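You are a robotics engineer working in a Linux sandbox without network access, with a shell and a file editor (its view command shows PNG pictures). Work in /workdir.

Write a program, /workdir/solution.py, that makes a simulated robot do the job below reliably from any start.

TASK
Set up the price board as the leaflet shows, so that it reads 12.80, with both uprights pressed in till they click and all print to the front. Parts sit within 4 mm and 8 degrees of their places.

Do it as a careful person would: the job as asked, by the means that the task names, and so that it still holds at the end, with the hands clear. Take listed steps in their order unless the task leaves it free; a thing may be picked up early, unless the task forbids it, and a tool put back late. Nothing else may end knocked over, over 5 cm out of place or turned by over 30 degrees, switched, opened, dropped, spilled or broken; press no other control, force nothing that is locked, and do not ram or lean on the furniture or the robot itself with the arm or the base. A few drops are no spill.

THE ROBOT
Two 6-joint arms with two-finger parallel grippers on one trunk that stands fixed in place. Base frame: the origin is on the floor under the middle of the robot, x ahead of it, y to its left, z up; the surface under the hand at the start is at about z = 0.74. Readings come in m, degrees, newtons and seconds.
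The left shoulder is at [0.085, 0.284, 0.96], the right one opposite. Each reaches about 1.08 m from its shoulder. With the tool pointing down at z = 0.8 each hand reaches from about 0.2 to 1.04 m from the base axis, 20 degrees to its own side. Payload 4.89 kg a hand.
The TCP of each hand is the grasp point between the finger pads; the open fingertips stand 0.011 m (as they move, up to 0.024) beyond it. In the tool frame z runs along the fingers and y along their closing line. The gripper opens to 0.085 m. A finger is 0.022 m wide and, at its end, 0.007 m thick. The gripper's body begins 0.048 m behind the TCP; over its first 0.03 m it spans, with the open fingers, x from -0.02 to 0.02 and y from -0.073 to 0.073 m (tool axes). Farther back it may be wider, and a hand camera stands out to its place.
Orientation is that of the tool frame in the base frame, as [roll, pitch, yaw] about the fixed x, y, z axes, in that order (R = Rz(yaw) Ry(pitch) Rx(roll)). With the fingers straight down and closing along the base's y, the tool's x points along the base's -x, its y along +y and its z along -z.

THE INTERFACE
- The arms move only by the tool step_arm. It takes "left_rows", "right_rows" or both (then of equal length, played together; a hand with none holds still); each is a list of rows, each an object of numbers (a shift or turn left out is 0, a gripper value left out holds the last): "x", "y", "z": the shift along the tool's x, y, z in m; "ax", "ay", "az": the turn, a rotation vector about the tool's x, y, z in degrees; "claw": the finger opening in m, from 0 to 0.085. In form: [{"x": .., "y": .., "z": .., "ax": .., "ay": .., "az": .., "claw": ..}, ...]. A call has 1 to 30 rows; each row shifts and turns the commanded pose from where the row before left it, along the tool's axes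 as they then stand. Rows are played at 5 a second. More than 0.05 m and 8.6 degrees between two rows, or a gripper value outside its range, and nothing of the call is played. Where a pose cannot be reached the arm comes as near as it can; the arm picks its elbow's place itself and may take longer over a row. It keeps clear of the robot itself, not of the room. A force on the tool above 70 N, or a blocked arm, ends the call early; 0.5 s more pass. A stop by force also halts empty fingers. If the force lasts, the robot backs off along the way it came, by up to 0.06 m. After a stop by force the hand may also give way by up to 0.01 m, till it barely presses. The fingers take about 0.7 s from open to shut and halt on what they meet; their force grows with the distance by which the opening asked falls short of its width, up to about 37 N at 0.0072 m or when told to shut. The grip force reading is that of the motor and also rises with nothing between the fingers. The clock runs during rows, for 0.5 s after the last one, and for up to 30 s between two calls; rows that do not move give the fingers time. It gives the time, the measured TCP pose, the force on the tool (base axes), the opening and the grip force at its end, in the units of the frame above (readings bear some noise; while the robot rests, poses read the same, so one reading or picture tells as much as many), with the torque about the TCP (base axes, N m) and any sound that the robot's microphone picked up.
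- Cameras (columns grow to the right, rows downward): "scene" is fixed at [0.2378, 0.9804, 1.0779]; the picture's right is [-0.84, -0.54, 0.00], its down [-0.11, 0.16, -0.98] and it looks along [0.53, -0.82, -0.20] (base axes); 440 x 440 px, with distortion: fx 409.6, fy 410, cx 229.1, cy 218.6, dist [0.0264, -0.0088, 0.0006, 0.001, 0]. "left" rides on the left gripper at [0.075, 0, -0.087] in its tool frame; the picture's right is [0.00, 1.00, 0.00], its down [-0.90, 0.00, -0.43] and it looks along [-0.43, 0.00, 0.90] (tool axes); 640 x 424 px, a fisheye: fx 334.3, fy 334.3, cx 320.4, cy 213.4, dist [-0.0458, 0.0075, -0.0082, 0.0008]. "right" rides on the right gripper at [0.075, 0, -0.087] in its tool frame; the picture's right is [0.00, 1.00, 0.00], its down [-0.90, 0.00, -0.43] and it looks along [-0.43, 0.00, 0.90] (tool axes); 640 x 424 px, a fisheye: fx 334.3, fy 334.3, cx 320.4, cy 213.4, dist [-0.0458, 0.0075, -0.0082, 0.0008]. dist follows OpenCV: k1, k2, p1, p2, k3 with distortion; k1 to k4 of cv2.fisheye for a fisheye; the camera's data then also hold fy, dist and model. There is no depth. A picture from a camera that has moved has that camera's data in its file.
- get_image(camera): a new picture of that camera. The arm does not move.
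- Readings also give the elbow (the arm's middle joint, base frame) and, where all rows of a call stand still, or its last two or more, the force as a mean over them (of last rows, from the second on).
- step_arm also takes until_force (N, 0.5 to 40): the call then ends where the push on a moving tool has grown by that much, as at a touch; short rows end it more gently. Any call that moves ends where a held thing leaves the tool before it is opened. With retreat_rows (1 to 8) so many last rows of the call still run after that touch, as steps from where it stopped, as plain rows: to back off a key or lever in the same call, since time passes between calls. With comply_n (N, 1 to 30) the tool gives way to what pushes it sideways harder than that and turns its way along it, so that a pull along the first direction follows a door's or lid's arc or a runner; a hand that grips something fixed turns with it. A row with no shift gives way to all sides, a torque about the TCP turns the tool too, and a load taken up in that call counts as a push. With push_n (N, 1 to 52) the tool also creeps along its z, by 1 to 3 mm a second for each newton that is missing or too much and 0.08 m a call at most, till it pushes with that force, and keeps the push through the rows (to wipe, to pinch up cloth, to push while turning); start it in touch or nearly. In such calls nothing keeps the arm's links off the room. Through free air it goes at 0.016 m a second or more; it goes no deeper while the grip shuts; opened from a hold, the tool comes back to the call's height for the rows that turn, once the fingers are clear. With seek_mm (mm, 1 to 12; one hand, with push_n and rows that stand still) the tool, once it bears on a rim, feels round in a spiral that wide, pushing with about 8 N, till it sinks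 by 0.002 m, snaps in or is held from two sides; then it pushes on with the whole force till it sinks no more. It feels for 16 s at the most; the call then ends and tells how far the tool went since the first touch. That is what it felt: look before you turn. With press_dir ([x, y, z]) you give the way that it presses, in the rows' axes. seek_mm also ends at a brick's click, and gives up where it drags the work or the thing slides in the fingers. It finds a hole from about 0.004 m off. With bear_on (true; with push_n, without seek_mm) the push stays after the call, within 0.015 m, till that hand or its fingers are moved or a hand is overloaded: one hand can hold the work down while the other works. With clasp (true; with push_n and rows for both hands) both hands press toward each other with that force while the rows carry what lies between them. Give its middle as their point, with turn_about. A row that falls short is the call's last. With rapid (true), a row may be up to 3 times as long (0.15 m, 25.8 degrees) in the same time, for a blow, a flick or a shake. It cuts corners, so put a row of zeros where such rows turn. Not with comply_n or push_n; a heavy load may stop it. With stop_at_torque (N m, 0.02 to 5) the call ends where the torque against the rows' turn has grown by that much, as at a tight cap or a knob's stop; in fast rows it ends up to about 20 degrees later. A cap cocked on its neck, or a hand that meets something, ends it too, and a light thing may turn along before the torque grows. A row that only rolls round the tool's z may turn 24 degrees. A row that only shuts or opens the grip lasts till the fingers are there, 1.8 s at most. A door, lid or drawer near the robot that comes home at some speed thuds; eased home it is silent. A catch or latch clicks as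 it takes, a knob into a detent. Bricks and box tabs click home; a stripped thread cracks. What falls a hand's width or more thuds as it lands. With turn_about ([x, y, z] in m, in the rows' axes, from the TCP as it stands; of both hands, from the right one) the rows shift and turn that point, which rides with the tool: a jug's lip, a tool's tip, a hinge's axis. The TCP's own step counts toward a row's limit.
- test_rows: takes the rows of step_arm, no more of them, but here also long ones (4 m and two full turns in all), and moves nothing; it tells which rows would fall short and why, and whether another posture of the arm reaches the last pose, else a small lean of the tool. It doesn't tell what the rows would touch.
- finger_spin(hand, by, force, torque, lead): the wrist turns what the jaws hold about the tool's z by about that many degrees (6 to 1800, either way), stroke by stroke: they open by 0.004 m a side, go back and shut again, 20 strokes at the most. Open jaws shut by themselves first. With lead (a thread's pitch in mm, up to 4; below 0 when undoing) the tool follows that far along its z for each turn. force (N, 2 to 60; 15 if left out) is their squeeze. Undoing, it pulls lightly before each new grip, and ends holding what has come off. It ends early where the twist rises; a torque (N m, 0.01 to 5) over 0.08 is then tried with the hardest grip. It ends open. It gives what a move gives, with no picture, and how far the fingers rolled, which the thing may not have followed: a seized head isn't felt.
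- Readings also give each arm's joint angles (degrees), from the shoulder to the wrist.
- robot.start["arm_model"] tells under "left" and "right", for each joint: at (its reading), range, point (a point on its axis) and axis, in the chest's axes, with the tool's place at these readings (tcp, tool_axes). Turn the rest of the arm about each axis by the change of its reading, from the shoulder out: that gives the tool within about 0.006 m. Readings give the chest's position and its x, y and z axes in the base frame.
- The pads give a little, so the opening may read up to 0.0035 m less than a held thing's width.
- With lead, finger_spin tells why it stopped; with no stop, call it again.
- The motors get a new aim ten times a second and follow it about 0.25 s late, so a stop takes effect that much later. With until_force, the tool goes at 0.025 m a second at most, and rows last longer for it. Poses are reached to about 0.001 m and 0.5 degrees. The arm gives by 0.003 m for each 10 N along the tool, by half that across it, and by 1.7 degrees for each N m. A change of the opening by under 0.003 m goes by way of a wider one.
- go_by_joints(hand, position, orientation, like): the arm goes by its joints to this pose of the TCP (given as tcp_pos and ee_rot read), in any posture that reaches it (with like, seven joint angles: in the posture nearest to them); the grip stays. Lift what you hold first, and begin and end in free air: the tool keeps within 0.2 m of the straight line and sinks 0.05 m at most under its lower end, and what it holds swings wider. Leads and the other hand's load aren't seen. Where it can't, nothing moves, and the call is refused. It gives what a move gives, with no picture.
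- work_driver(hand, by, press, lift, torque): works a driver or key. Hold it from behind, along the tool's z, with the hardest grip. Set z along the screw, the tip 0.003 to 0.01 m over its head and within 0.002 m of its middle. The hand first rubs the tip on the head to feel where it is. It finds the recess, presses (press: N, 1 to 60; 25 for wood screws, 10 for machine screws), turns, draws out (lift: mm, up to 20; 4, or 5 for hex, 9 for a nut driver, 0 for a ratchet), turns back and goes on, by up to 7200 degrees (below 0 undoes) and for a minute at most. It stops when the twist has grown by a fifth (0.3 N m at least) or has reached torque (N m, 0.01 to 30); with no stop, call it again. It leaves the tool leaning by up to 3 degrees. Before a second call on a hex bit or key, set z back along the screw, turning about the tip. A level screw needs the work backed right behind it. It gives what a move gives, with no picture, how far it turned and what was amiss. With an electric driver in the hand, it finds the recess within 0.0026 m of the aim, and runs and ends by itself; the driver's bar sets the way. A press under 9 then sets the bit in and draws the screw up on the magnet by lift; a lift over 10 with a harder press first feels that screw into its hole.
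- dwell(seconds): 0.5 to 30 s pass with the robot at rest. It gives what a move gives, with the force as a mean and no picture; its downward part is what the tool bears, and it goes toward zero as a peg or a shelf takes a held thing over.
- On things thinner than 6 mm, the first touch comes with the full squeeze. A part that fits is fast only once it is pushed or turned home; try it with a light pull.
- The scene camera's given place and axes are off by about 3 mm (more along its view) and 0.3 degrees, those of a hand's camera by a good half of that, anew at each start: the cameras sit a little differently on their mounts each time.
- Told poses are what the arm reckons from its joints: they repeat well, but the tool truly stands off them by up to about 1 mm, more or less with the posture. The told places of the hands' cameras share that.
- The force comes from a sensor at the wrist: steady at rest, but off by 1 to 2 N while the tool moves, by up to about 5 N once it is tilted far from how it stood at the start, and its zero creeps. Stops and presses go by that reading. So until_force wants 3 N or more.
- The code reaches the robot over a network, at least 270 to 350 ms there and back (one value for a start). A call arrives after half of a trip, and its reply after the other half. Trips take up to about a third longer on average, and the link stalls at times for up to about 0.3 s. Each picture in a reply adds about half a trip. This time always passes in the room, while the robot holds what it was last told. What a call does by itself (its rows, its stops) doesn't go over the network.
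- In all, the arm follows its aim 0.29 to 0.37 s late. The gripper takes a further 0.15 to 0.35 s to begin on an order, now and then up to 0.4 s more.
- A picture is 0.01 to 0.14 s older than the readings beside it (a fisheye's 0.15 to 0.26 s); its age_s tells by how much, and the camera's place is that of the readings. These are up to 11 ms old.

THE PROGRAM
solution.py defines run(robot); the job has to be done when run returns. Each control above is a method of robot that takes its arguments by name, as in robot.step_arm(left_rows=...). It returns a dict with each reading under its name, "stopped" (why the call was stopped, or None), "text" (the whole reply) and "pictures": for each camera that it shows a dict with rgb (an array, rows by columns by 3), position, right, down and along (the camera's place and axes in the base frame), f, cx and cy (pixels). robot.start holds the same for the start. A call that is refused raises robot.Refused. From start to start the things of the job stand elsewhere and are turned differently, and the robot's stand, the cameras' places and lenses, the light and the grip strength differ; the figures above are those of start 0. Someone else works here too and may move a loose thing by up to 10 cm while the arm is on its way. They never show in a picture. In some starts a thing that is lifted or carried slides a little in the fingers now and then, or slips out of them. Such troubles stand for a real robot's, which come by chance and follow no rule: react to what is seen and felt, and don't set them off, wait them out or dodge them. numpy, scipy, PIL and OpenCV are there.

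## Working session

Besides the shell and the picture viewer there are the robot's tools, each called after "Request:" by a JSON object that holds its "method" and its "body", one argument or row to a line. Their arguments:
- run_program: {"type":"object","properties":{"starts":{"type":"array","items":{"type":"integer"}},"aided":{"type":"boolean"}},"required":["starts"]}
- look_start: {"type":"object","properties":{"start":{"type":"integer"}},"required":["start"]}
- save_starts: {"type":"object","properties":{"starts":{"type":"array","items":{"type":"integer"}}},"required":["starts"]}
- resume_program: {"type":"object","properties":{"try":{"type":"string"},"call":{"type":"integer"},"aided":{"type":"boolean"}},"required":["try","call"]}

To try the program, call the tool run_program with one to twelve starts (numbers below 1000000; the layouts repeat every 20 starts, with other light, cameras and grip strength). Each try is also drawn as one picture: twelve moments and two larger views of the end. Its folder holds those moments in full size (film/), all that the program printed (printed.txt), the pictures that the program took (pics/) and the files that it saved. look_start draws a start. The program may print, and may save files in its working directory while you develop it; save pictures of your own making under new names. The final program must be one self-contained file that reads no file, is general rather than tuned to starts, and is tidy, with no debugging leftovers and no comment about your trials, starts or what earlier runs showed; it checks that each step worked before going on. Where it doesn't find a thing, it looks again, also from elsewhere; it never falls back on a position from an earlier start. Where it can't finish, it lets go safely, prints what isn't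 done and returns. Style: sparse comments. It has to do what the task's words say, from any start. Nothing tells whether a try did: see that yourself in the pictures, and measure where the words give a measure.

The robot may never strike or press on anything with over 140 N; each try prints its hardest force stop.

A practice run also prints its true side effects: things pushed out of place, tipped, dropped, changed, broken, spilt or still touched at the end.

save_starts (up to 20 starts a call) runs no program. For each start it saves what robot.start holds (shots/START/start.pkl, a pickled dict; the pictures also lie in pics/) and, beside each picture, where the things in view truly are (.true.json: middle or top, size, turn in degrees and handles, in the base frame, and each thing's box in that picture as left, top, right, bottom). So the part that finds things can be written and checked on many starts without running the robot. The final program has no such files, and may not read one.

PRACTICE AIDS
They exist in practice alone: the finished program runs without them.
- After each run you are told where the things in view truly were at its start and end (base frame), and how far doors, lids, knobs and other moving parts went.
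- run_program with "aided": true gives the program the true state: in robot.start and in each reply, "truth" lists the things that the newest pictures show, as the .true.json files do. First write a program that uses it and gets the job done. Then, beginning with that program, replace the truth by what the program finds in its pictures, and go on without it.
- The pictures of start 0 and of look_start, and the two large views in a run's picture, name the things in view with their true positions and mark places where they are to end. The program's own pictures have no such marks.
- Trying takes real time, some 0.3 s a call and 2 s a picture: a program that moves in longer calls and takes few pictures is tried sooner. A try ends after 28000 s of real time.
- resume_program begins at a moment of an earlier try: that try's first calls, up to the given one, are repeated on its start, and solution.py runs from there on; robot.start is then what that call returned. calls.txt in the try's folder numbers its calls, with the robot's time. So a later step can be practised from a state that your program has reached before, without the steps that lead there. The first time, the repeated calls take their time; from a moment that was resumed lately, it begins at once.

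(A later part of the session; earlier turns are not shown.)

```bash
cd /workdir && cat src/f_table.py src/g_base.py src/h_find.py
```

```text
# ---------------------------------------------------------------- the table and what stands on it

FACING = -90.0
ALL_YAWS, RACK_YAWS = np.arange(0, 360, 3.0), np.arange(FACING - 40, FACING + 41, 2.0)
ON_TABLE = (5, 5, 0.3, 0.05, 0.05, 2)
CAMERA_PLAY = (0.7, 0.15)
WRIST_RADIUS = 0.062
RAIL_HOME = (0, -108, 8)


class Thing:
    """Something whose pose is kept relative to what carries it: a rack, the base, a hand, or None."""

    def __init__(self, name, shape, carrier=None, offset=None):
        self.name, self.shape, self.carrier, self.offset = name, shape, carrier, offset
        self.lost = self.fallen = False
        self.marks = list(MARKS.get(shape, ()))
        self.sightings = None

    @property
    def pose(self):
        return self.offset if self.carrier is None else self.carrier.pose @ self.offset

    @pose.setter
    def pose(self, pose):
        self.offset = pose if self.carrier is None else inv(self.carrier.pose) @ pose

    def pass_to(self, carrier):
        pose, self.carrier = self.pose, carrier
        self.pose = pose


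class Table:
    """Where things are, as last seen, and how to get about between them."""

    def __init__(self, rig):
        self.rig = rig
        self.z = 0.74
        self.edge = None
        self.base, self.rail = Thing('base', BASE), Thing('top rail', RAIL)
        self.figure_rack, self.frame_rack = Thing('figure rack', FIGURE_RACK), Thing('frame rack', FRAME_RACK)
        self.tiles = [Thing('figure tile', TILE, self.figure_rack, at(*place, 10)) for place in RACK_PLACES[:6]]
        self.star = Thing('star', STAR, self.figure_rack, at(*RACK_PLACES[7], 10))
        self.unit = Thing('unit tile', UNIT, self.figure_rack, at(*RACK_PLACES[8], 10))
        self.uprights = [Thing('upright', UPRIGHT, self.frame_rack, at(x, 107, 10)) for x in (-50, 50)]
        self.name_panel = Thing('name panel', NAME_PANEL, self.frame_rack, at(0, 30, 8))
        self.offer_panel = Thing('offer panel', OFFER_PANEL, self.frame_rack, at(0, -45, 8))
        self.things = [self.base, self.figure_rack, self.frame_rack, self.rail, self.star, self.unit, self.name_panel,
                       self.offer_panel] + self.tiles + self.uprights
        self.patterns = {self.base: (BASE_PATTERN, ALL_YAWS, 0.5), self.rail: (RAIL_PATTERN, ALL_YAWS[:60], 0.5),
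                         self.frame_rack: (FRAME_RACK_PATTERN, RACK_YAWS, 0.4),
                         self.figure_rack: (FIGURE_RACK_PATTERN, RACK_YAWS, 0.3)}

    def on(self, carrier):
        return [t for t in self.things if t.carrier is carrier]

    def known(self):
        return [t for t in self.things
                if not t.lost and t.offset is not None and getattr(t.carrier, 'offset', True) is not None]

    def solids(self, but=()):
        return [(t.pose, t.shape) for t in self.known() if t not in but]

    def middle(self):
        """The spot between the racks where the board is built."""
        y = (self.figure_rack.pose[1, 3] + self.frame_rack.pose[1, 3]) / 2
        return np.array([max(self.edge + 0.15, 0.66), y, self.z])

    def survey(self):
        rig = self.rig
        views = [rig.look(hand, rig.robot.start['pictures'][hand.name]) for hand in rig.hands]
        for eye_x, aim_x, eye_y, aim_y in ((0.42, 0.76, 0.3, 0.25), (0.66, 1.05, 0.2, 0.12), (0.52, 0.7, 0.2, 0.0),
                                           (0.64, 1.0, 0.45, 0.5)):
            goals = {hand: rig.viewpoint(hand, (eye_x, hand.side * eye_y, 1.16), (aim_x, hand.side * aim_y, self.z))
                     for hand in rig.hands}
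            rig.move({hand: [shift(z=max(1.04 - hand.aim[2, 3], 0)) @ hand.aim, goal] for hand, goal in goals.items()})
            views += [rig.look(hand) for hand in rig.hands]
            if len(views) >= 6 and all(self.find(t, views) for t in (self.base, self.frame_rack, self.figure_rack)):
                self.edge = self.find_edge(views)
                if self.find(self.rail, views):
                    return
        raise Trouble('not every part was found')

    def find_edge(self, views):
        """The x of the table's front edge, between the racks."""
        racks = np.array([self.figure_rack.pose[:3, 3], self.frame_rack.pose[:3, 3]])
        sure = racks[:, 0].min() - 0.14
        xs, ys = np.arange(sure - 0.2, sure + 0.03, 0.002), racks[:, 1].mean() + np.linspace(-0.25, 0.25, 26)
        pale = colour_at(views, self.z, 'pale', np.stack(np.meshgrid(xs, ys, [self.z], indexing='ij'), -1)[:, :, 0])
        share = (pale > 0.5).mean(1)
        rise = share[8:] - share[:-8]
        if rise.max() < 0.3:
            return sure
        return min(sure, xs[4:-4][rise > 0.9 * rise.max()].max())

    def laden(self, thing):
        """A rack's shape with the parts that stand in it."""
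        shape = Shape().add(thing.shape, (0, 0, 0))
        for part in self.on(thing) if thing is not self.base else ():
            shape.add(part.shape, part.offset[:3, 3] / MM)
        return shape

    def measure(self, views, bodies, camera_play=CAMERA_PLAY, rounds=3):
        """Fits the bodies of a {thing: body} dict; whatever else is known may hide them. Nothing is stored."""
        racks = (self.figure_rack, self.frame_rack)
        rest = [(t.pose, t.shape) for t in self.known()
                if t not in bodies and not (t.carrier in racks and t.carrier in bodies)]
        views = [copy.copy(view) for view in views]
        for view in views:
            view.screens = view.screens + rest
        fit(views, list(bodies.values()), camera_play if len(views) > 1 else (0, 0), rounds)
        return views

    def floor(self, thing, pose):
        on_rack = thing is self.rail and np.all(np.abs(apply(inv(self.frame_rack.pose), pose[:3, 3])[:2]) < 0.14)
        return self.z + RAIL_HOME[2] * MM * on_rack

    def find(self, thing, views, near=None):
        """Searches the pictures for something that lies on the table."""
        pattern, yaws, least = self.patterns[thing]
        best, found = 0.0, None
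        for score, pose in search(views, self.z, pattern, yaws, near, count=4 if thing is self.rail else 1):
            stray = thing is self.rail and (pose[0, 3] < self.edge
                                            or BASE.distance(apply(inv(self.base.pose), pose[:3, 3])) < 0.005)
            if score > least and not stray:
                pose[2, 3] = self.floor(thing, pose)
                body = Body(self.laden(thing), pose, ON_TABLE, reach=10)
                self.measure(views, {thing: body})
                if body.match > 0.38 and score + body.match > best:
                    best, found = score + body.match, body.pose
        if found is not None:
            thing.pose = found
        return found is not None

    def confirm(self, thing, views):
        """Refines the pose of something that lies on the table, if it is still where it was."""
        body = Body(self.laden(thing), thing.pose, ON_TABLE, inv(thing.pose) @ shift(*apply(thing.pose, thing.shape.middle)))
        self.measure(views, {thing: body})
        if body.match > 0.55 and body.seen >= 15:
            thing.pose = body.pose
            return True
        return False

    def overlook(self, hand, point, bearings=(0,), height=0.36):
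        """A picture of this point from above, or None if the hand can't get there."""
        for back, bearing in itertools.product((0.18, 0.3, 0.42), bearings):
            eye = point + turn(z=bearing)[:3, :3] @ (-back, 0, height)
            way = self.route(hand, self.rig.viewpoint(hand, eye, point, bearing))
            if way:
                self.rig.go(hand, *way)
                return self.rig.look(hand)
        return None

    def locate(self, thing, hand):
        """Looks for the thing round where it was last seen, then from other sides and farther off."""
        views = []
        for bearing, height in ((0, 0.36), (-35, 0.36), (35, 0.36), (0, 0.46)):
            views += filter(None, [self.overlook(hand, thing.pose[:3, 3], (bearing, 0), height)])
            if views and self.find(thing, views, thing.pose[:3, 3] if len(views) < 3 else None):
                return
        raise Trouble(f'the {thing.name} was not found again')

    def room(self, hand, pose, joints=None, width=None, but=(), arms=True):
        """How far the gripper, its load and the wrist are from the table, the things and the other arm."""
        load, other = self.on(hand), self.rig.other(hand)
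        moving = [(pose, gripper_shape(max(hand.width, hand.claw) if width is None else width))]
        moving += [(pose @ t.offset, t.shape) for t in load if t not in but]
        solids = self.solids(but=load + list(but)) + [(self.figure_rack.pose, LEAFLET_ZONE)]
        solids += [(other.pose, gripper_shape(other.width))] * arms
        points = np.vstack([apply(T, shape.skin) for T, shape in moving])
        gaps = [points[:, 2].min() - self.z] + [gap(*a, *b) for a in moving for b in solids]
        if arms:
            other_wrist = other.wrist(other.joints)
            gaps.append(cdist(points, other_wrist).min() - WRIST_RADIUS)
        if joints is not None:
            wrist = hand.wrist(joints)
            near = [wrist[:, 2].min() - self.z] + [shape.distance(apply(inv(T), wrist)).min() for T, shape in solids]
            near += [cdist(wrist, other_wrist).min() - WRIST_RADIUS] if arms else []
            gaps.append(min(near) - WRIST_RADIUS)
        return min(gaps)

    def passable(self, hand, poses, need, **options):
        """Whether the hand gets along these poses with this much room."""
        if self.room(hand, poses[0], **options) < need:
            return False
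        joints = hand.reaches(poses[0])
        states = joints is not None and hand.follow(poses, joints, 0.03)
        return bool(states) and all(self.room(hand, *state, **options) >= need for state in states)

    def route(self, hand, goal, margin=0.025):
        """The lowest clear way to the goal: up, across and down. None if there is none."""
        joints = hand.reaches(goal)
        if joints is None:
            return None
        rooms = self.room(hand, hand.aim, hand.joints), self.room(hand, goal, joints)
        if rooms[1] < 0.003:
            return None
        tight = min(0.008, *rooms) - 0.003
        low = min(hand.aim[2, 3], goal[2, 3])
        for wide, lean, height, flip in lattice((margin, 0.012), (0, 0.8), np.arange(low, max(low + 0.1, 1.22), 0.04), (False, True)):
            first, last = (shift(*max(height - T[2, 3], 0) * np.array([-lean * (T[0, 3] > 0.85), 0, 1])) @ T for T in (hand.aim, goal))
            across = [shift(*(first[:3, 3] + last[:3, 3]) / 2) @ DOWN] * flip + [last]
            joints_now = hand.joints
            if min(self.room(hand, T) for T in [first] + across) < wide:
                continue
            for poses, need in (([first], tight), (across, wide), ([goal], tight)):
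                states = hand.follow(poses, joints_now, 0.035)
                if not states or any(self.room(hand, *state) < need for state in states):
                    break
                joints_now = states[-1][1]
            else:
                return [first] + across + [goal]
        return None

    def travel(self, hand, goal, claw=None):
        if claw is not None:
            hand.claw = claw
        way = self.route(hand, goal, 0.045 if hand.holds else 0.025)
        if not way:
            raise Trouble(f'no clear way for the {hand.name} hand')
        if self.rig.go(hand, *way) or apart(hand.pose, goal)[0] > 0.012:
            self.rig.go(hand, at(z=50) @ hand.aim)
            raise Trouble(f'the {hand.name} hand was stopped on its way')

    def arrange(self, goals):
        """Takes both hands, open, to these poses; the one whose way is clear goes first."""
        for hand in sorted(goals, key=lambda hand: self.route(hand, goals[hand]) is None):
            self.travel(hand, goals[hand], OPEN)

    def parking(self, hand):
        return shift(0.5, self.middle()[1] + 0.42 * hand.side, 1.1) @ DOWN

    def park(self, hand):
        if apart(hand.aim, self.parking(hand))[0] > 0.02:
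            self.travel(hand, self.parking(hand))


# ---------------------------------------------------------------- bringing the base to the front, facing the robot

BASE_HALF = (0.135, 0.065)


def floor_gap(places, obstacles):
    """For the base at each (x, y, yaw), its distance from the nearest of the (pose, half sizes) rectangles."""
    def outline(half):
        return np.array(frame_points(*half) + lattice(*zip(half, np.negative(half)))) @ [1, 1j]

    def distance(z, half):
        over = np.stack([np.abs(z.real), np.abs(z.imag)], -1) - half
        return (np.linalg.norm(np.maximum(over, 0), axis=-1) + np.minimum(over.max(-1), 0)).min(-1)

    places = np.asarray(places, float)
    middle, spin = places[..., :1] + 1j * places[..., 1:2], np.exp(1j * places[..., 2:] * DEG)
    least = np.full(places.shape[:-1], np.inf)
    for T, half in obstacles:
        other, other_spin = T[0, 3] + 1j * T[1, 3], np.exp(1j * yaw_of(T) * DEG)
        least = np.minimum(least, distance((middle + spin * outline(BASE_HALF) - other) / other_spin, half))
        least = np.minimum(least, distance((other + other_spin * outline(half) - middle) / spin, BASE_HALF))
    return least


class BaseMover:
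    """The base is too heavy to lift by one hand, so it is dragged, and turned with the open fingers astride its strip."""

    def __init__(self, table):
        self.table, self.rig, self.base = table, table.rig, table.base
        self.x = table.middle()[0]

    def obstacles(self, rail=True):
        t = self.table
        return [(t.figure_rack.pose, (0.11, 0.14)), (t.frame_rack.pose, (0.14, 0.145))] \
            + [(t.rail.pose, (0.128, 0.012))] * rail

    def places(self, xs, yaw):
        ys = np.arange(self.table.frame_rack.pose[1, 3], self.table.figure_rack.pose[1, 3], 0.01)
        return np.array(list(itertools.product(xs, ys, [yaw])))

    def stand(self):
        places = self.places([self.x], FACING)
        gaps = floor_gap(places, self.obstacles(rail=False))
        return places[gaps.argmax()], gaps.max()

    def in_place(self):
        (x, y, _), gap = self.stand()
        now = flat(self.base.pose)
        return abs(wrap(now[2] - FACING)) < 6 and -0.02 < now[0] - x < 0.025 and abs(now[1] - y) < 0.03 \
            and floor_gap(now, self.obstacles()) > min(gap - 0.01, 0.018)

    def plan(self, rail=True):
        """The next move's target (x, y, yaw), and the least clearance on the whole way to the stand."""
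        now, (stand, _), obstacles = flat(self.base.pose), self.stand(), self.obstacles(rail)

        def cost(gaps):
            return 20 * np.maximum(0.022 - gaps, 0) + 100 * np.maximum(0.008 - gaps, 0)

        def slide(A, B):
            A, B = np.broadcast_arrays(A, B)
            gaps = floor_gap(np.linspace(A, B, 9), obstacles)
            slack = np.maximum(0.022 - gaps[0], 0) * np.linspace(1, 0, 9).reshape((9,) + (1,) * (A.ndim - 1))
            return (gaps + slack).min(0), np.linalg.norm((B - A)[..., :2], axis=-1)

        goal, swing, least = np.r_[stand[:2], now[2]], wrap(FACING - now[2]), np.inf
        if abs(swing) >= 6:
            spots = np.vstack([now, self.places(np.arange(self.table.edge + 0.085, 0.8, 0.02), now[2])])
            spots = spots[spots[:, 0] < 0.8]
            swings = [s for s in (swing, swing - 360, swing + 360) if abs(s) < 210]
            gaps = np.array([floor_gap(np.linspace(spots, spots + (0, 0, s), 19), obstacles).min(0) for s in swings])
            ways = [np.linalg.norm(spots[:, :2] - p[:2], axis=1) for p in (now, stand)]
            costs = cost(gaps) + ways[0] + ways[1] + 0.12 * (ways[0] > 0) + 0.05 * (ways[1] > 0.015)
            k, i = np.unravel_index(costs.argmin(), costs.shape)
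            goal, least = spots[i], gaps[k, i]
            least = min(least, slide(np.r_[goal[:2], FACING], stand)[0])
            if ways[0][i] == 0:
                return now + (0, 0, swings[k]), least
        vias = np.vstack([goal, self.places(np.arange(self.x, now[0] + 0.03, 0.03), now[2])[::2]])
        (gap_1, way_1), (gap_2, way_2) = slide(now, vias), slide(vias, goal)
        gaps = np.minimum(gap_1, gap_2)
        i = np.argmin(cost(gaps) + way_1 + way_2 + 0.05 * (way_2 > 0) + 9 * (way_1 < 0.008))
        return vias[i], min(least, gaps[i])

    def rail_in_the_way(self):
        return self.plan()[1] < min(self.plan(rail=False)[1], 0.02) - 0.004 \
            or floor_gap(self.stand()[0], self.obstacles()) < min(self.stand()[1], 0.02) - 0.004

    def drag_grips(self, goal):
        """(cost, tool pose in the base's frame, width) of holds on the strip and on the sockets."""
        way = apply(inv(self.base.pose), np.r_[goal[:2], self.table.z])[:2]
        way /= np.linalg.norm(way)
        holds = [(x, STRIP_Y, 0, 0.018) for x in (0, -50, 50, -105, 105)]
        holds += [(x, SOCKET_Y, yaw, width) for x in (-SOCKET_X, SOCKET_X) for yaw, width in ((0, 0.03), (90, 0.036))]
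        for (x, y, yaw, width), flip, tilt in itertools.product(holds, (0, 180), (0, -15, 15, -30, 30, -42, 42)):
            tips = at(x, y, PLATE_TOP + 2.5 + 11 * abs(np.sin(tilt * DEG))) @ turn(z=yaw + flip) @ DOWN @ turn(y=tilt)
            lever = abs(x * way[1] - y * way[0])
            yield lever / 40 + (x * way[0] + y * way[1] < -60) + abs(tilt) / 40, tips @ shift(z=-tip_depth(width)), width + 0.024

    def fork_grips(self, goal):
        side = np.sign(goal[2] - yaw_of(self.base.pose))
        for flip in (0, 180):
            yield 0, at(0, STRIP_Y, 27.5) @ turn(z=flip - 90 - 33 * side) @ DOWN, OPEN

    def choose(self, grips, goal):
        """The best hand and grip that can take the base to the goal, with the tool's poses on the way."""
        now = flat(self.base.pose)
        count = 2 + int(max(np.linalg.norm(goal[:2] - now[:2]) / 0.02, abs(goal[2] - now[2]) / 5))
        path = [planar(*place, self.table.z) for place in np.linspace(now, goal, count)]
        options = [(cost + 0.2 * (self.base.pose @ grip)[0, 0] - hand.side * (self.base.pose @ grip)[1, 3], hand, grip, claw)
                   for (cost, grip, claw), hand in itertools.product(grips, self.rig.hands)]
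        for _, hand, grip, claw in sorted(options, key=lambda option: option[0]):
            poses = [shift(z=0.05) @ path[0] @ grip] + [T @ grip for T in path]
            joints = hand.reaches(poses[0])
            states = joints is not None and hand.follow(poses + [shift(z=0.05) @ poses[-1]], joints)
            if states and all(self.table.room(hand, *state, claw, but=[self.base], arms=False) > 0.002 for state in states[::2]):
                return hand, grip, claw, path
        return None

    def step(self):
        """One drag or turn."""
        table, rig, base = self.table, self.rig, self.base
        now, goal = flat(base.pose), self.plan()[0]
        turning = abs(goal[2] - now[2]) > 1
        for share in (1, 0.6, 0.3):
            part = now + (goal - now) * share + (0, 0, np.sign(goal[2] - now[2]) * 8 * turning)
            choice = self.choose(list((self.fork_grips if turning else self.drag_grips)(part)), part)
            if choice:
                break
        else:
            raise Trouble('the base is out of reach')
        hand, grip, claw, path = choice
        table.park(rig.other(hand))
        planned = base.pose
        table.travel(hand, shift(z=0.05) @ planned @ grip, claw)
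        if not table.confirm(base, [rig.look(hand)]):
            table.locate(base, hand)
        off, twisted = apart(planned, base.pose)
        if off > 0.008 or twisted > 3 or apart(hand.aim, shift(z=0.05) @ planned @ grip)[0] > 0.01:
            return
        path = [T @ inv(planned) @ base.pose for T in path]
        rig.go(hand, shift(z=0.03) @ base.pose @ grip)
        if not rig.go(hand, base.pose @ grip, until_force=6):
            if not turning:
                rig.grip(hand, 0.0)
            rig.play({hand: [T @ grip for T in path[1:] + path[-1:] * 2]})
            if turning:
                rig.go(hand, hand.aim @ turn(z=5 * np.sign(goal[2] - now[2])))
            else:
                rig.grip(hand, claw)
            base.pose = planar(*flat(hand.pose @ inv(grip)), table.z) @ turn(z=-2 * np.sign(goal[2] - now[2]) * turning)
        rig.go(hand, shift(z=0.05) @ hand.aim)
        if not table.confirm(base, [rig.look(hand)]):
            table.locate(base, hand)


# ---------------------------------------------------------------- finding a part that has fallen

class Finder:
    """Takes pictures of the table before a part is lifted, and finds the part by what has changed in them."""

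    def __init__(self, table):
        self.table, self.rig = table, table.rig
        self.before, self.vacated = [], None

    def tour(self):
        views, middle = [], self.table.middle()
        for eye, aim, yaw in (((0.1, 0.38), (0.1, 0.1), -90), ((-0.22, 0.18), (0.08, 0.14), 0)):
            self.table.arrange({hand: self.rig.viewpoint(hand, middle + (eye[0], eye[1] * hand.side, 0.44),
                                                         middle + (aim[0], aim[1] * hand.side, 0), yaw * hand.side)
                                for hand in self.rig.hands})
            views += [self.rig.look(hand) for hand in self.rig.hands]
        return views

    def remember(self, part):
        table = self.table
        self.before = self.tour()
        for thing in (table.base, table.figure_rack, table.frame_rack, table.rail):
            if thing.carrier is None and not thing.fallen and not table.confirm(thing, self.before):
                if not table.find(thing, self.before):
                    table.locate(thing, self.rig.left if thing is table.figure_rack else self.rig.right)
        self.vacated = part.pose, part.shape

    def close_views(self, point):
        """Three pictures of this point from near, from different sides."""
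        table, views, bearings = self.table, [], []
        hand = self.rig.left if point[1] > table.middle()[1] else self.rig.right
        for rise, bearing in lattice((55, 75), np.array((0, -80, 80, -40, 40, -125, 125)) * hand.side):
            eye = point + turn(y=rise, z=bearing)[:3, :3] @ (-0.22, 0, 0)
            hidden = any(shape.hides(apply(inv(T), eye), apply(inv(T), [point + 0.004 * UP]))[0] for T, shape in table.solids())
            if hidden or (rise, bearing // 60) in bearings:
                continue
            way = table.route(hand, self.rig.viewpoint(hand, eye, point, bearing if abs(bearing) < 90 else bearing / 1.4))
            if way and not self.rig.go(hand, *way):
                views.append(self.rig.look(hand))
                bearings.append((rise, bearing // 60))
                if len(views) == 3:
                    break
        return views

    def rough_poses(self, part, views, likely):
        """The region score, and the poses that suit it best."""
        table, shape = self.table, part.shape
        probes = [Probe(view, table.solids()) for view in views]
        changes = [change_map(probe, before, table.z, self.vacated) for probe, before in zip(probes, self.before)]
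        region, above = region_scorer(probes, changes, shape), support_scorer([], shape, table.z)
        starts = np.vstack([fallen_poses(probes, changes, shape, table.z), likely])
        return region, climb(lambda poses: region(poses) + 0.002 * above(poses), starts, (8, 8, 8, 8, 8, 8), shape.middle, 60)[1]

    def pin_down(self, part, views, region, poses):
        """The body that best suits the near pictures, starting from these poses."""
        table, shape = self.table, part.shape
        near = [solid for solid in table.solids() if gap(poses[0], shape, *solid) < FAR]
        edges, support = edge_scorer([Probe(view, table.solids()) for view in views], shape), support_scorer(near, shape, table.z)
        starts = np.vstack([poses, scatter(np.repeat(poses, 1500 // len(poses), axis=0), 4, shape.middle, np.random.default_rng(0))])
        poses = climb(lambda P: edges(P) + 10 * region(P) + 1.5 * support(P), starts, 2.5, shape.middle, 30, 12)[1]
        body = Body(shape, poses[0], (2, 2, 2, 2, 2, 2), shift(*shape.middle), reach=4)
        return body, table.measure(views, {part: body})

    def seek(self, part, likely=()):
        table, shape = self.table, part.shape
        region, poses = self.rough_poses(part, self.tour(), [self.vacated[0], *likely])
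        spots = carry(poses, shape.middle[None])[:, 0]
        groups = [np.array([pose]) for pose in (self.vacated[0], *likely)]
        while len(poses):
            near = np.linalg.norm(spots - spots[0], axis=1) < 0.05
            groups.append(poses[near])
            poses, spots = poses[~near], spots[~near]
        first = len(likely) + 1
        for group in (groups[first:first + 1] + groups[:first] + groups[first + 1:])[:5]:
            views = self.close_views(apply(group[0], shape.middle))
            if len(views) > 1:
                body, views = self.pin_down(part, views, region, group)
                if body.match > 0.5 and body.seen > 20:
                    part.pose, part.lost, part.fallen = body.pose, False, True
                    part.sightings = [(view, body.pose) for view in views]
                    return
        raise Trouble(f'the {part.name} fell and was not found again')
```

```bash
cd /workdir && cat src/i_hold.py src/k_run.py
```

```text
# ---------------------------------------------------------------- taking parts up and passing them between the hands

STANDOFF = 65
HANDOVER_COST = 4


@dataclasses.dataclass
class Grip:
    """The tool's pose in a part's frame. `feels`: the fingertips end at the far face and feel for what is under it."""
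    pose: np.ndarray
    width: float
    cost: float
    feels: bool


@functools.lru_cache(None)
def grips(shape):
    """All the ways to pinch one of the shape's boxes."""
    found, axes = [], np.eye(3)
    pad = np.array(lattice(np.linspace(-10, 10, 11), np.linspace(-35, -1, 18))) * MM
    for box, (a, u, v), side, tilt in lattice(shape.boxes, itertools.permutations(range(3)), (1, -1), (0, -15, 15, -30, 30, -48, 48)):
        size, middle = box[1] - box[0], box.mean(0)
        if size[a] > 0.076:
            continue
        along = side * axes[v] * np.cos(tilt * DEG) + axes[u] * np.sin(tilt * DEG)
        frame = np.c_[np.cross(axes[a], along), axes[a], along]
        points, corner = pad @ frame[:, ::2].T, 0.011 * abs(np.sin(tilt * DEG))
        depths = {0.031 + corner / 2, 0.024, 0.018, 0.011, min(size[v] - 0.5 * MM, 0.018)}
        for depth, offset in lattice(sorted(depths), np.array((0, -12, 12, -24, 24, -45, 45, -80, 80)) * MM):
            tip = side * axes[v] * (depth - corner - size[v] / 2)
            inside = np.abs(tip + points)[:, v] < size[v] / 2
            if abs(offset) > max(size[u] / 2 - 0.006, 0) or not inside.any():
                continue
            tip[u] = offset - points[inside, u].mean()
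            touch = np.all(np.abs(tip + points) <= size / 2, axis=1)
            pose = shift(*middle + tip - along * tip_depth(size[a]))
            pose[:3, :3] = frame
            if touch.any() and points[touch].dot(along).max() > -0.02 \
                    and gripper_shape(size[a] + 0.006).nearest(apply(inv(pose), shape.skin)) > 0.002:
                lever = np.linalg.norm(middle + tip + points[touch].mean(0) - shape.middle)
                cost = size[a] / 0.03 + lever / 0.025 + (lever / 0.07) ** 2 + 3 * (1 - np.sqrt(touch.mean())) + abs(tilt) / 90
                found += [Grip(pose @ turn(z=flip), size[a], cost, abs(depth - size[v]) < 0.002) for flip in (0, 180)]
    return found


def strain(hand, tools):
    """How awkward these poses of the tool are for this arm: least when it points down, its camera outward or back."""
    x, z = tools[..., :3, 0], tools[..., :3, 2]
    return 3 * (1 + z[..., 2]) + 2 * np.maximum(hand.side * z[..., 1], 0) + 2 * np.maximum(-z[..., 0], 0) \
        + 0.8 * np.abs(z[..., 1]) + 0.3 * (1 + x[..., 0]) ** 2 - 0.1 * hand.side * x[..., 1]


def compatible(first, second):
    """Whether two hands can hold a part with these grips, and come and go."""
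    shapes = [gripper_shape(min(grip.width + 0.014, OPEN)) for grip in (first, second)]
    return all(gap(first.pose @ at(z=-a), shapes[0], second.pose @ at(z=-b), shapes[1]) > 0.003
               for a, b in ((0, 0), (0, 20), (20, 0), (0, 45), (45, 0)))


class Handler:
    def __init__(self, table, finder):
        self.table, self.rig, self.finder = table, table.rig, finder

    def holder(self, part):
        return part.carrier if part.carrier in self.rig.hands else None

    def hold_on(self, part):
        return Grip(inv(part.offset), part.carrier.holds, 0, False)

    def lose(self, part):
        """After a slip: the part's place is unknown, and the hands go up."""
        part.pass_to(None)
        part.lost = True
        for hand in self.rig.hands:
            hand.holds = 0.0
        self.rig.move({hand: [at(z=50) @ hand.aim] for hand in self.rig.hands})

    def opening(self, hand, part, grip):
        """The finger opening with which the hand can get to this grip and lift the part; None if it can't."""
        tool = part.pose @ grip.pose @ at(z=-1.5 * grip.feels)
        path = [tool, tool @ at(z=-STANDOFF), tool, at(z=45) @ tool]
        for width in np.minimum(grip.width + np.array((0.022, 0.012, 0.007)), OPEN):
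            if self.table.passable(hand, path, 0.0015, width=width, but=[part], arms=False):
                return width
        return None

    def choose(self, part, merit):
        """The best (hand, grip, opening) to take the part with; `merit(hand, grip)` gives (cost, check) for its use."""
        options = []
        for hand, grip in lattice(self.rig.hands, grips(part.shape)):
            tool = part.pose @ grip.pose
            if tool[2, 2] < -0.3:
                cost = grip.cost + strain(hand, tool) + 4 * max(hand.side * (self.table.middle()[1] - tool[1, 3]), 0)
                extra, check = merit(hand, grip)
                options.append((cost + HANDOVER_COST, hand, grip, None))
                if extra < HANDOVER_COST:
                    options.append((cost + extra, hand, grip, check))
        for _, hand, grip, check in sorted(options, key=lambda option: option[0]):
            opening = self.opening(hand, part, grip)
            if opening and (check is None or check()):
                return hand, grip, opening
        raise Trouble(f'the {part.name} lies where it cannot be gripped')

    def close_on(self, hand, part, grip):
        """From the standoff: goes in and grips. Backs off again and tells False if that fails."""
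        rig, opening = self.rig, hand.claw
        tool = part.pose @ grip.pose
        rig.go(hand, tool @ at(z=5 - STANDOFF) @ hand.lag(), settle=1)
        growth = (tip_depth(grip.width) - tip_depth(opening)) / MM
        goal = tool @ at(z=(growth + 4) * grip.feels)
        touched = rig.go(hand, goal @ hand.lag(), step=0.005, until_force=7)
        if not touched or (inv(tool) @ hand.pose)[2, 3] > -0.004:
            if grip.feels or touched:
                rig.go(hand, hand.aim @ at(z=-growth - 0.2), settle=1)
            rig.grip(hand, 0.0)
            if abs(hand.width - grip.width) < max(0.0025, 0.1 * grip.width) and hand.width > 0.0015:
                return True
            rig.grip(hand, opening)
        rig.go(hand, hand.aim @ at(z=-STANDOFF), step=0.02)
        return False

    def take(self, part, merit, prepare=None):
        """One try at taking the part from where it stands or lies."""
        table, rig = self.table, self.rig
        hand, grip, opening = self.choose(part, merit)
        if not (prepare and prepare(hand, grip)):
            table.park(rig.other(hand))
        planned = part.pose
        table.travel(hand, planned @ grip.pose @ at(z=-STANDOFF), opening)
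        source = part.carrier or part
        if not table.confirm(source, [rig.look(hand)]) and not part.fallen:
            table.locate(source, hand)
            return
        if apart(planned, part.pose)[0] > 0.008:
            return
        if self.close_on(hand, part, grip):
            part.carrier, part.offset, hand.holds = hand, inv(grip.pose), hand.width
            rig.go(hand, at(z=42) @ hand.aim, step=0.012)
        elif part.fallen:
            part.lost = True

    def release(self, part, carrier):
        hand = part.carrier
        part.pass_to(carrier)
        claw, hand.holds = min(hand.holds + 0.014, OPEN), 0.0
        self.rig.grip(hand, claw)
        self.rig.go(hand, hand.aim @ at(z=-STANDOFF), step=0.015)

    def lay(self, part, pose):
        """Lowers the held part at this pose till it touches, and lets go."""
        hand = part.carrier
        self.table.travel(hand, at(z=50) @ pose @ inv(part.offset))
        self.rig.go(hand, at(z=-60) @ hand.aim, step=0.005, until_force=6)
        self.release(part, None)

    def measure_held(self, part, views, others=(), wide=True):
        """Fits the held part, which may have slid in the fingers, and the other things' bodies. Stores nothing."""
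        grip, poses, results = inv(part.offset), [part.pose], []
        if wide:
            probes = [Probe(view, self.table.solids(but=[part])) for view in views]
            poses.append(slide_search(probes, part.shape, part.pose, grip))
        for pose in poses:
            bodies = {thing: copy.copy(body) for thing, body in dict(others).items()}
            bodies[part] = Body(part.shape, pose, (3, 1, 3, 0.7, 3, 0.7), grip, reach=6)
            results.append((bodies, self.table.measure(views, bodies)))
        worth = [bodies[part].seen * bodies[part].match * bias for (bodies, _), bias in zip(results, (1.1, 1))]
        return results[np.argmax(worth)]

    def meet(self, part, visits):
        """Holds the part out and brings the other hand near it. A visit is (cost, pose in the part's frame, opening).
        Returns the index of the one that was made."""
        table, rig, giver = self.table, self.rig, part.carrier
        taker, held = rig.other(giver), inv(part.offset)
        turns = np.tile(np.eye(4), (4000, 1, 1))
        turns[:, :3, :3] = Rotation.from_quat(np.random.default_rng(0).normal(size=(4000, 4))).as_matrix()
        options = []
        for index, (cost, pose, _) in enumerate(visits):
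            costs = cost + strain(giver, turns @ held) + strain(taker, turns @ pose)
            options += [(costs[k] + 8 * z + abs(y), index, shift(*table.middle() + (x, y, z)) @ turns[k] @ shift(*-part.shape.middle))
                        for k in np.argsort(costs)[:5] for x, y, z in lattice((0.1, 0.18), (0,), (0.15, 0.24, 0.33))]
        table.park(taker)
        for _, index, place in sorted(options, key=lambda option: option[0])[:400]:
            _, pose, opening = visits[index]
            joints = giver.reaches(place @ held)
            if joints is None or not table.passable(giver, [place @ held, place @ held @ at(z=-STANDOFF)], 0.03):
                continue
            with giver.supposing(place @ held, joints):
                path = [place @ pose @ at(z=-back) for back in (0, STANDOFF)]
                taker.claw = opening
                way = table.passable(taker, path, 0.002, width=opening, but=[part]) and table.route(taker, path[1])
            if way and table.route(giver, place @ held):
                table.travel(giver, place @ held)
                rig.go(taker, *way)
                return index
        raise Trouble(f'the hands cannot meet with the {part.name}')

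    def sight_held(self, part):
        """Measures the part that is held out, with both cameras."""
        bodies, views = self.measure_held(part, [self.rig.look(hand) for hand in self.rig.hands])
        if bodies[part].match > 0.4:
            part.pose = bodies[part].pose
            if part.sightings is not None:
                part.sightings += [(view, part.pose) for view in views]

    def recognise(self, part):
        """Settles which way a part is turned if its sightings tell. Else gives the turnings to be looked at."""
        ways = turnings(part.shape)
        scores = [[likeness(mark, view, pose @ way) for mark in part.marks for view, pose in part.sightings] for way in ways]
        best = np.array([max((s for s in row if s is not None), default=-1) for row in scores])
        if best.max() > max(0.5, np.sort(best)[-2] + 0.15):
            part.offset, part.sightings = part.offset @ ways[best.argmax()], None
            return []
        return [way for way, score in zip(ways, best) if score < 0] or ways

    def inspect(self, part):
        """Shows the held part to the other hand's camera till it is known which way it is turned."""
        viewer, held = self.rig.other(part.carrier), self.hold_on(part)
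        for lap in range(5):
            ways = self.recognise(part)
            if not ways:
                return
            visits = []
            for way, mark, lean, bearing in lattice(ways, part.marks, (20, 45), np.arange(0, 360, 45) + 20 * lap):
                points, normal = apply(way, mark.points[::7]), way[:3, :3] @ mark.normal
                frame = shift(*points.mean(0)) @ twist(np.r_[0, 0, 0, Rotation.align_vectors([-normal], [UP])[0].as_rotvec()])
                camera = frame @ turn(z=bearing) @ turn(x=lean) @ shift(z=-0.15)
                hidden = gripper_shape(held.width).hides(apply(inv(held.pose), camera[:3, 3]), apply(inv(held.pose), points))
                if hidden.mean() < 0.35:
                    visits += [(lean / 30 + 4 * hidden.mean() + 2 * np.random.rand() * bool(lap),
                                camera @ turn(z=roll) @ inv(viewer.mount), OPEN) for roll in (0, 90, 180, 270)]
            self.meet(part, visits)
            self.sight_held(part)
        if self.recognise(part):
            raise Trouble(f'it cannot be seen which way the {part.name} is turned')

    def hand_over(self, part, merit):
        """Passes the part to the other hand: into a grip that serves, else into one from which that can be had."""
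        rig, giver, held = self.rig, part.carrier, self.hold_on(part)
        taker = rig.other(giver)

        def serving(hand):
            options = sorted(((*merit(hand, grip), grip) for grip in grips(part.shape)), key=lambda o: o[0] + o[2].cost)
            return ((cost + grip.cost, grip) for cost, check, grip in options if cost < HANDOVER_COST and check())

        offers = list(itertools.islice(((cost, grip) for cost, grip in serving(taker) if compatible(held, grip)), 16))
        if not offers:
            goals = [grip for _, grip in itertools.islice(serving(giver), 8)]
            offers = ((grip.cost, grip) for grip in sorted(grips(part.shape), key=lambda grip: grip.cost)
                      if compatible(held, grip) and any(compatible(grip, goal) for goal in goals))
            offers = list(itertools.islice(offers, 30))
        grip = offers[self.meet(part, [(cost, grip.pose, min(grip.width + 0.016, OPEN)) for cost, grip in offers])][1]
        planned = part.pose
        self.sight_held(part)
        if apart(planned, part.pose)[0] > 0.003 and not compatible(self.hold_on(part), grip):
            return
        if self.close_on(taker, part, grip):
            claw, giver.holds = min(giver.holds + 0.012, OPEN), 0.0
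            part.carrier, part.offset, taker.holds = taker, inv(grip.pose), taker.width
            rig.grip(giver, claw)
            rig.go(giver, giver.aim @ at(z=-STANDOFF), step=0.015)


# ---------------------------------------------------------------- the job

def place_base(table, fitter):
    mover = BaseMover(table)
    for _ in range(14):
        if mover.in_place():
            return
        if mover.rail_in_the_way():
            fitter.clear_rail()
        else:
            mover.step()
    raise Trouble('the base could not be turned to the front')


def run(robot):
    table = Table(Rig(robot))
    fitter = Fitter(table)
    undone = ['all parts']
    try:
        table.survey()
        place_base(table, fitter)
        fitter.learn_prints(table.figure_rack, table.rig.left)
        fitter.learn_prints(table.frame_rack, table.rig.right)
        jobs = fitter.fittings()
        for i, job in enumerate(jobs):
            undone = [job.part.name for job in jobs[i:]]
            fitter.fit_part(job)
        undone = []
        undone = [part.name for part in fitter.misplaced(jobs)]
    except (Trouble, robot.Refused) as trouble:
        print('Stopped:', trouble)
    if table.edge is not None:
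        try:
            fitter.let_go()
        except (Trouble, robot.Refused) as trouble:
            print('The hands are not clear:', trouble)
    print('Not in place: ' + ', '.join(undone) if undone else 'The price board is set up.')
```

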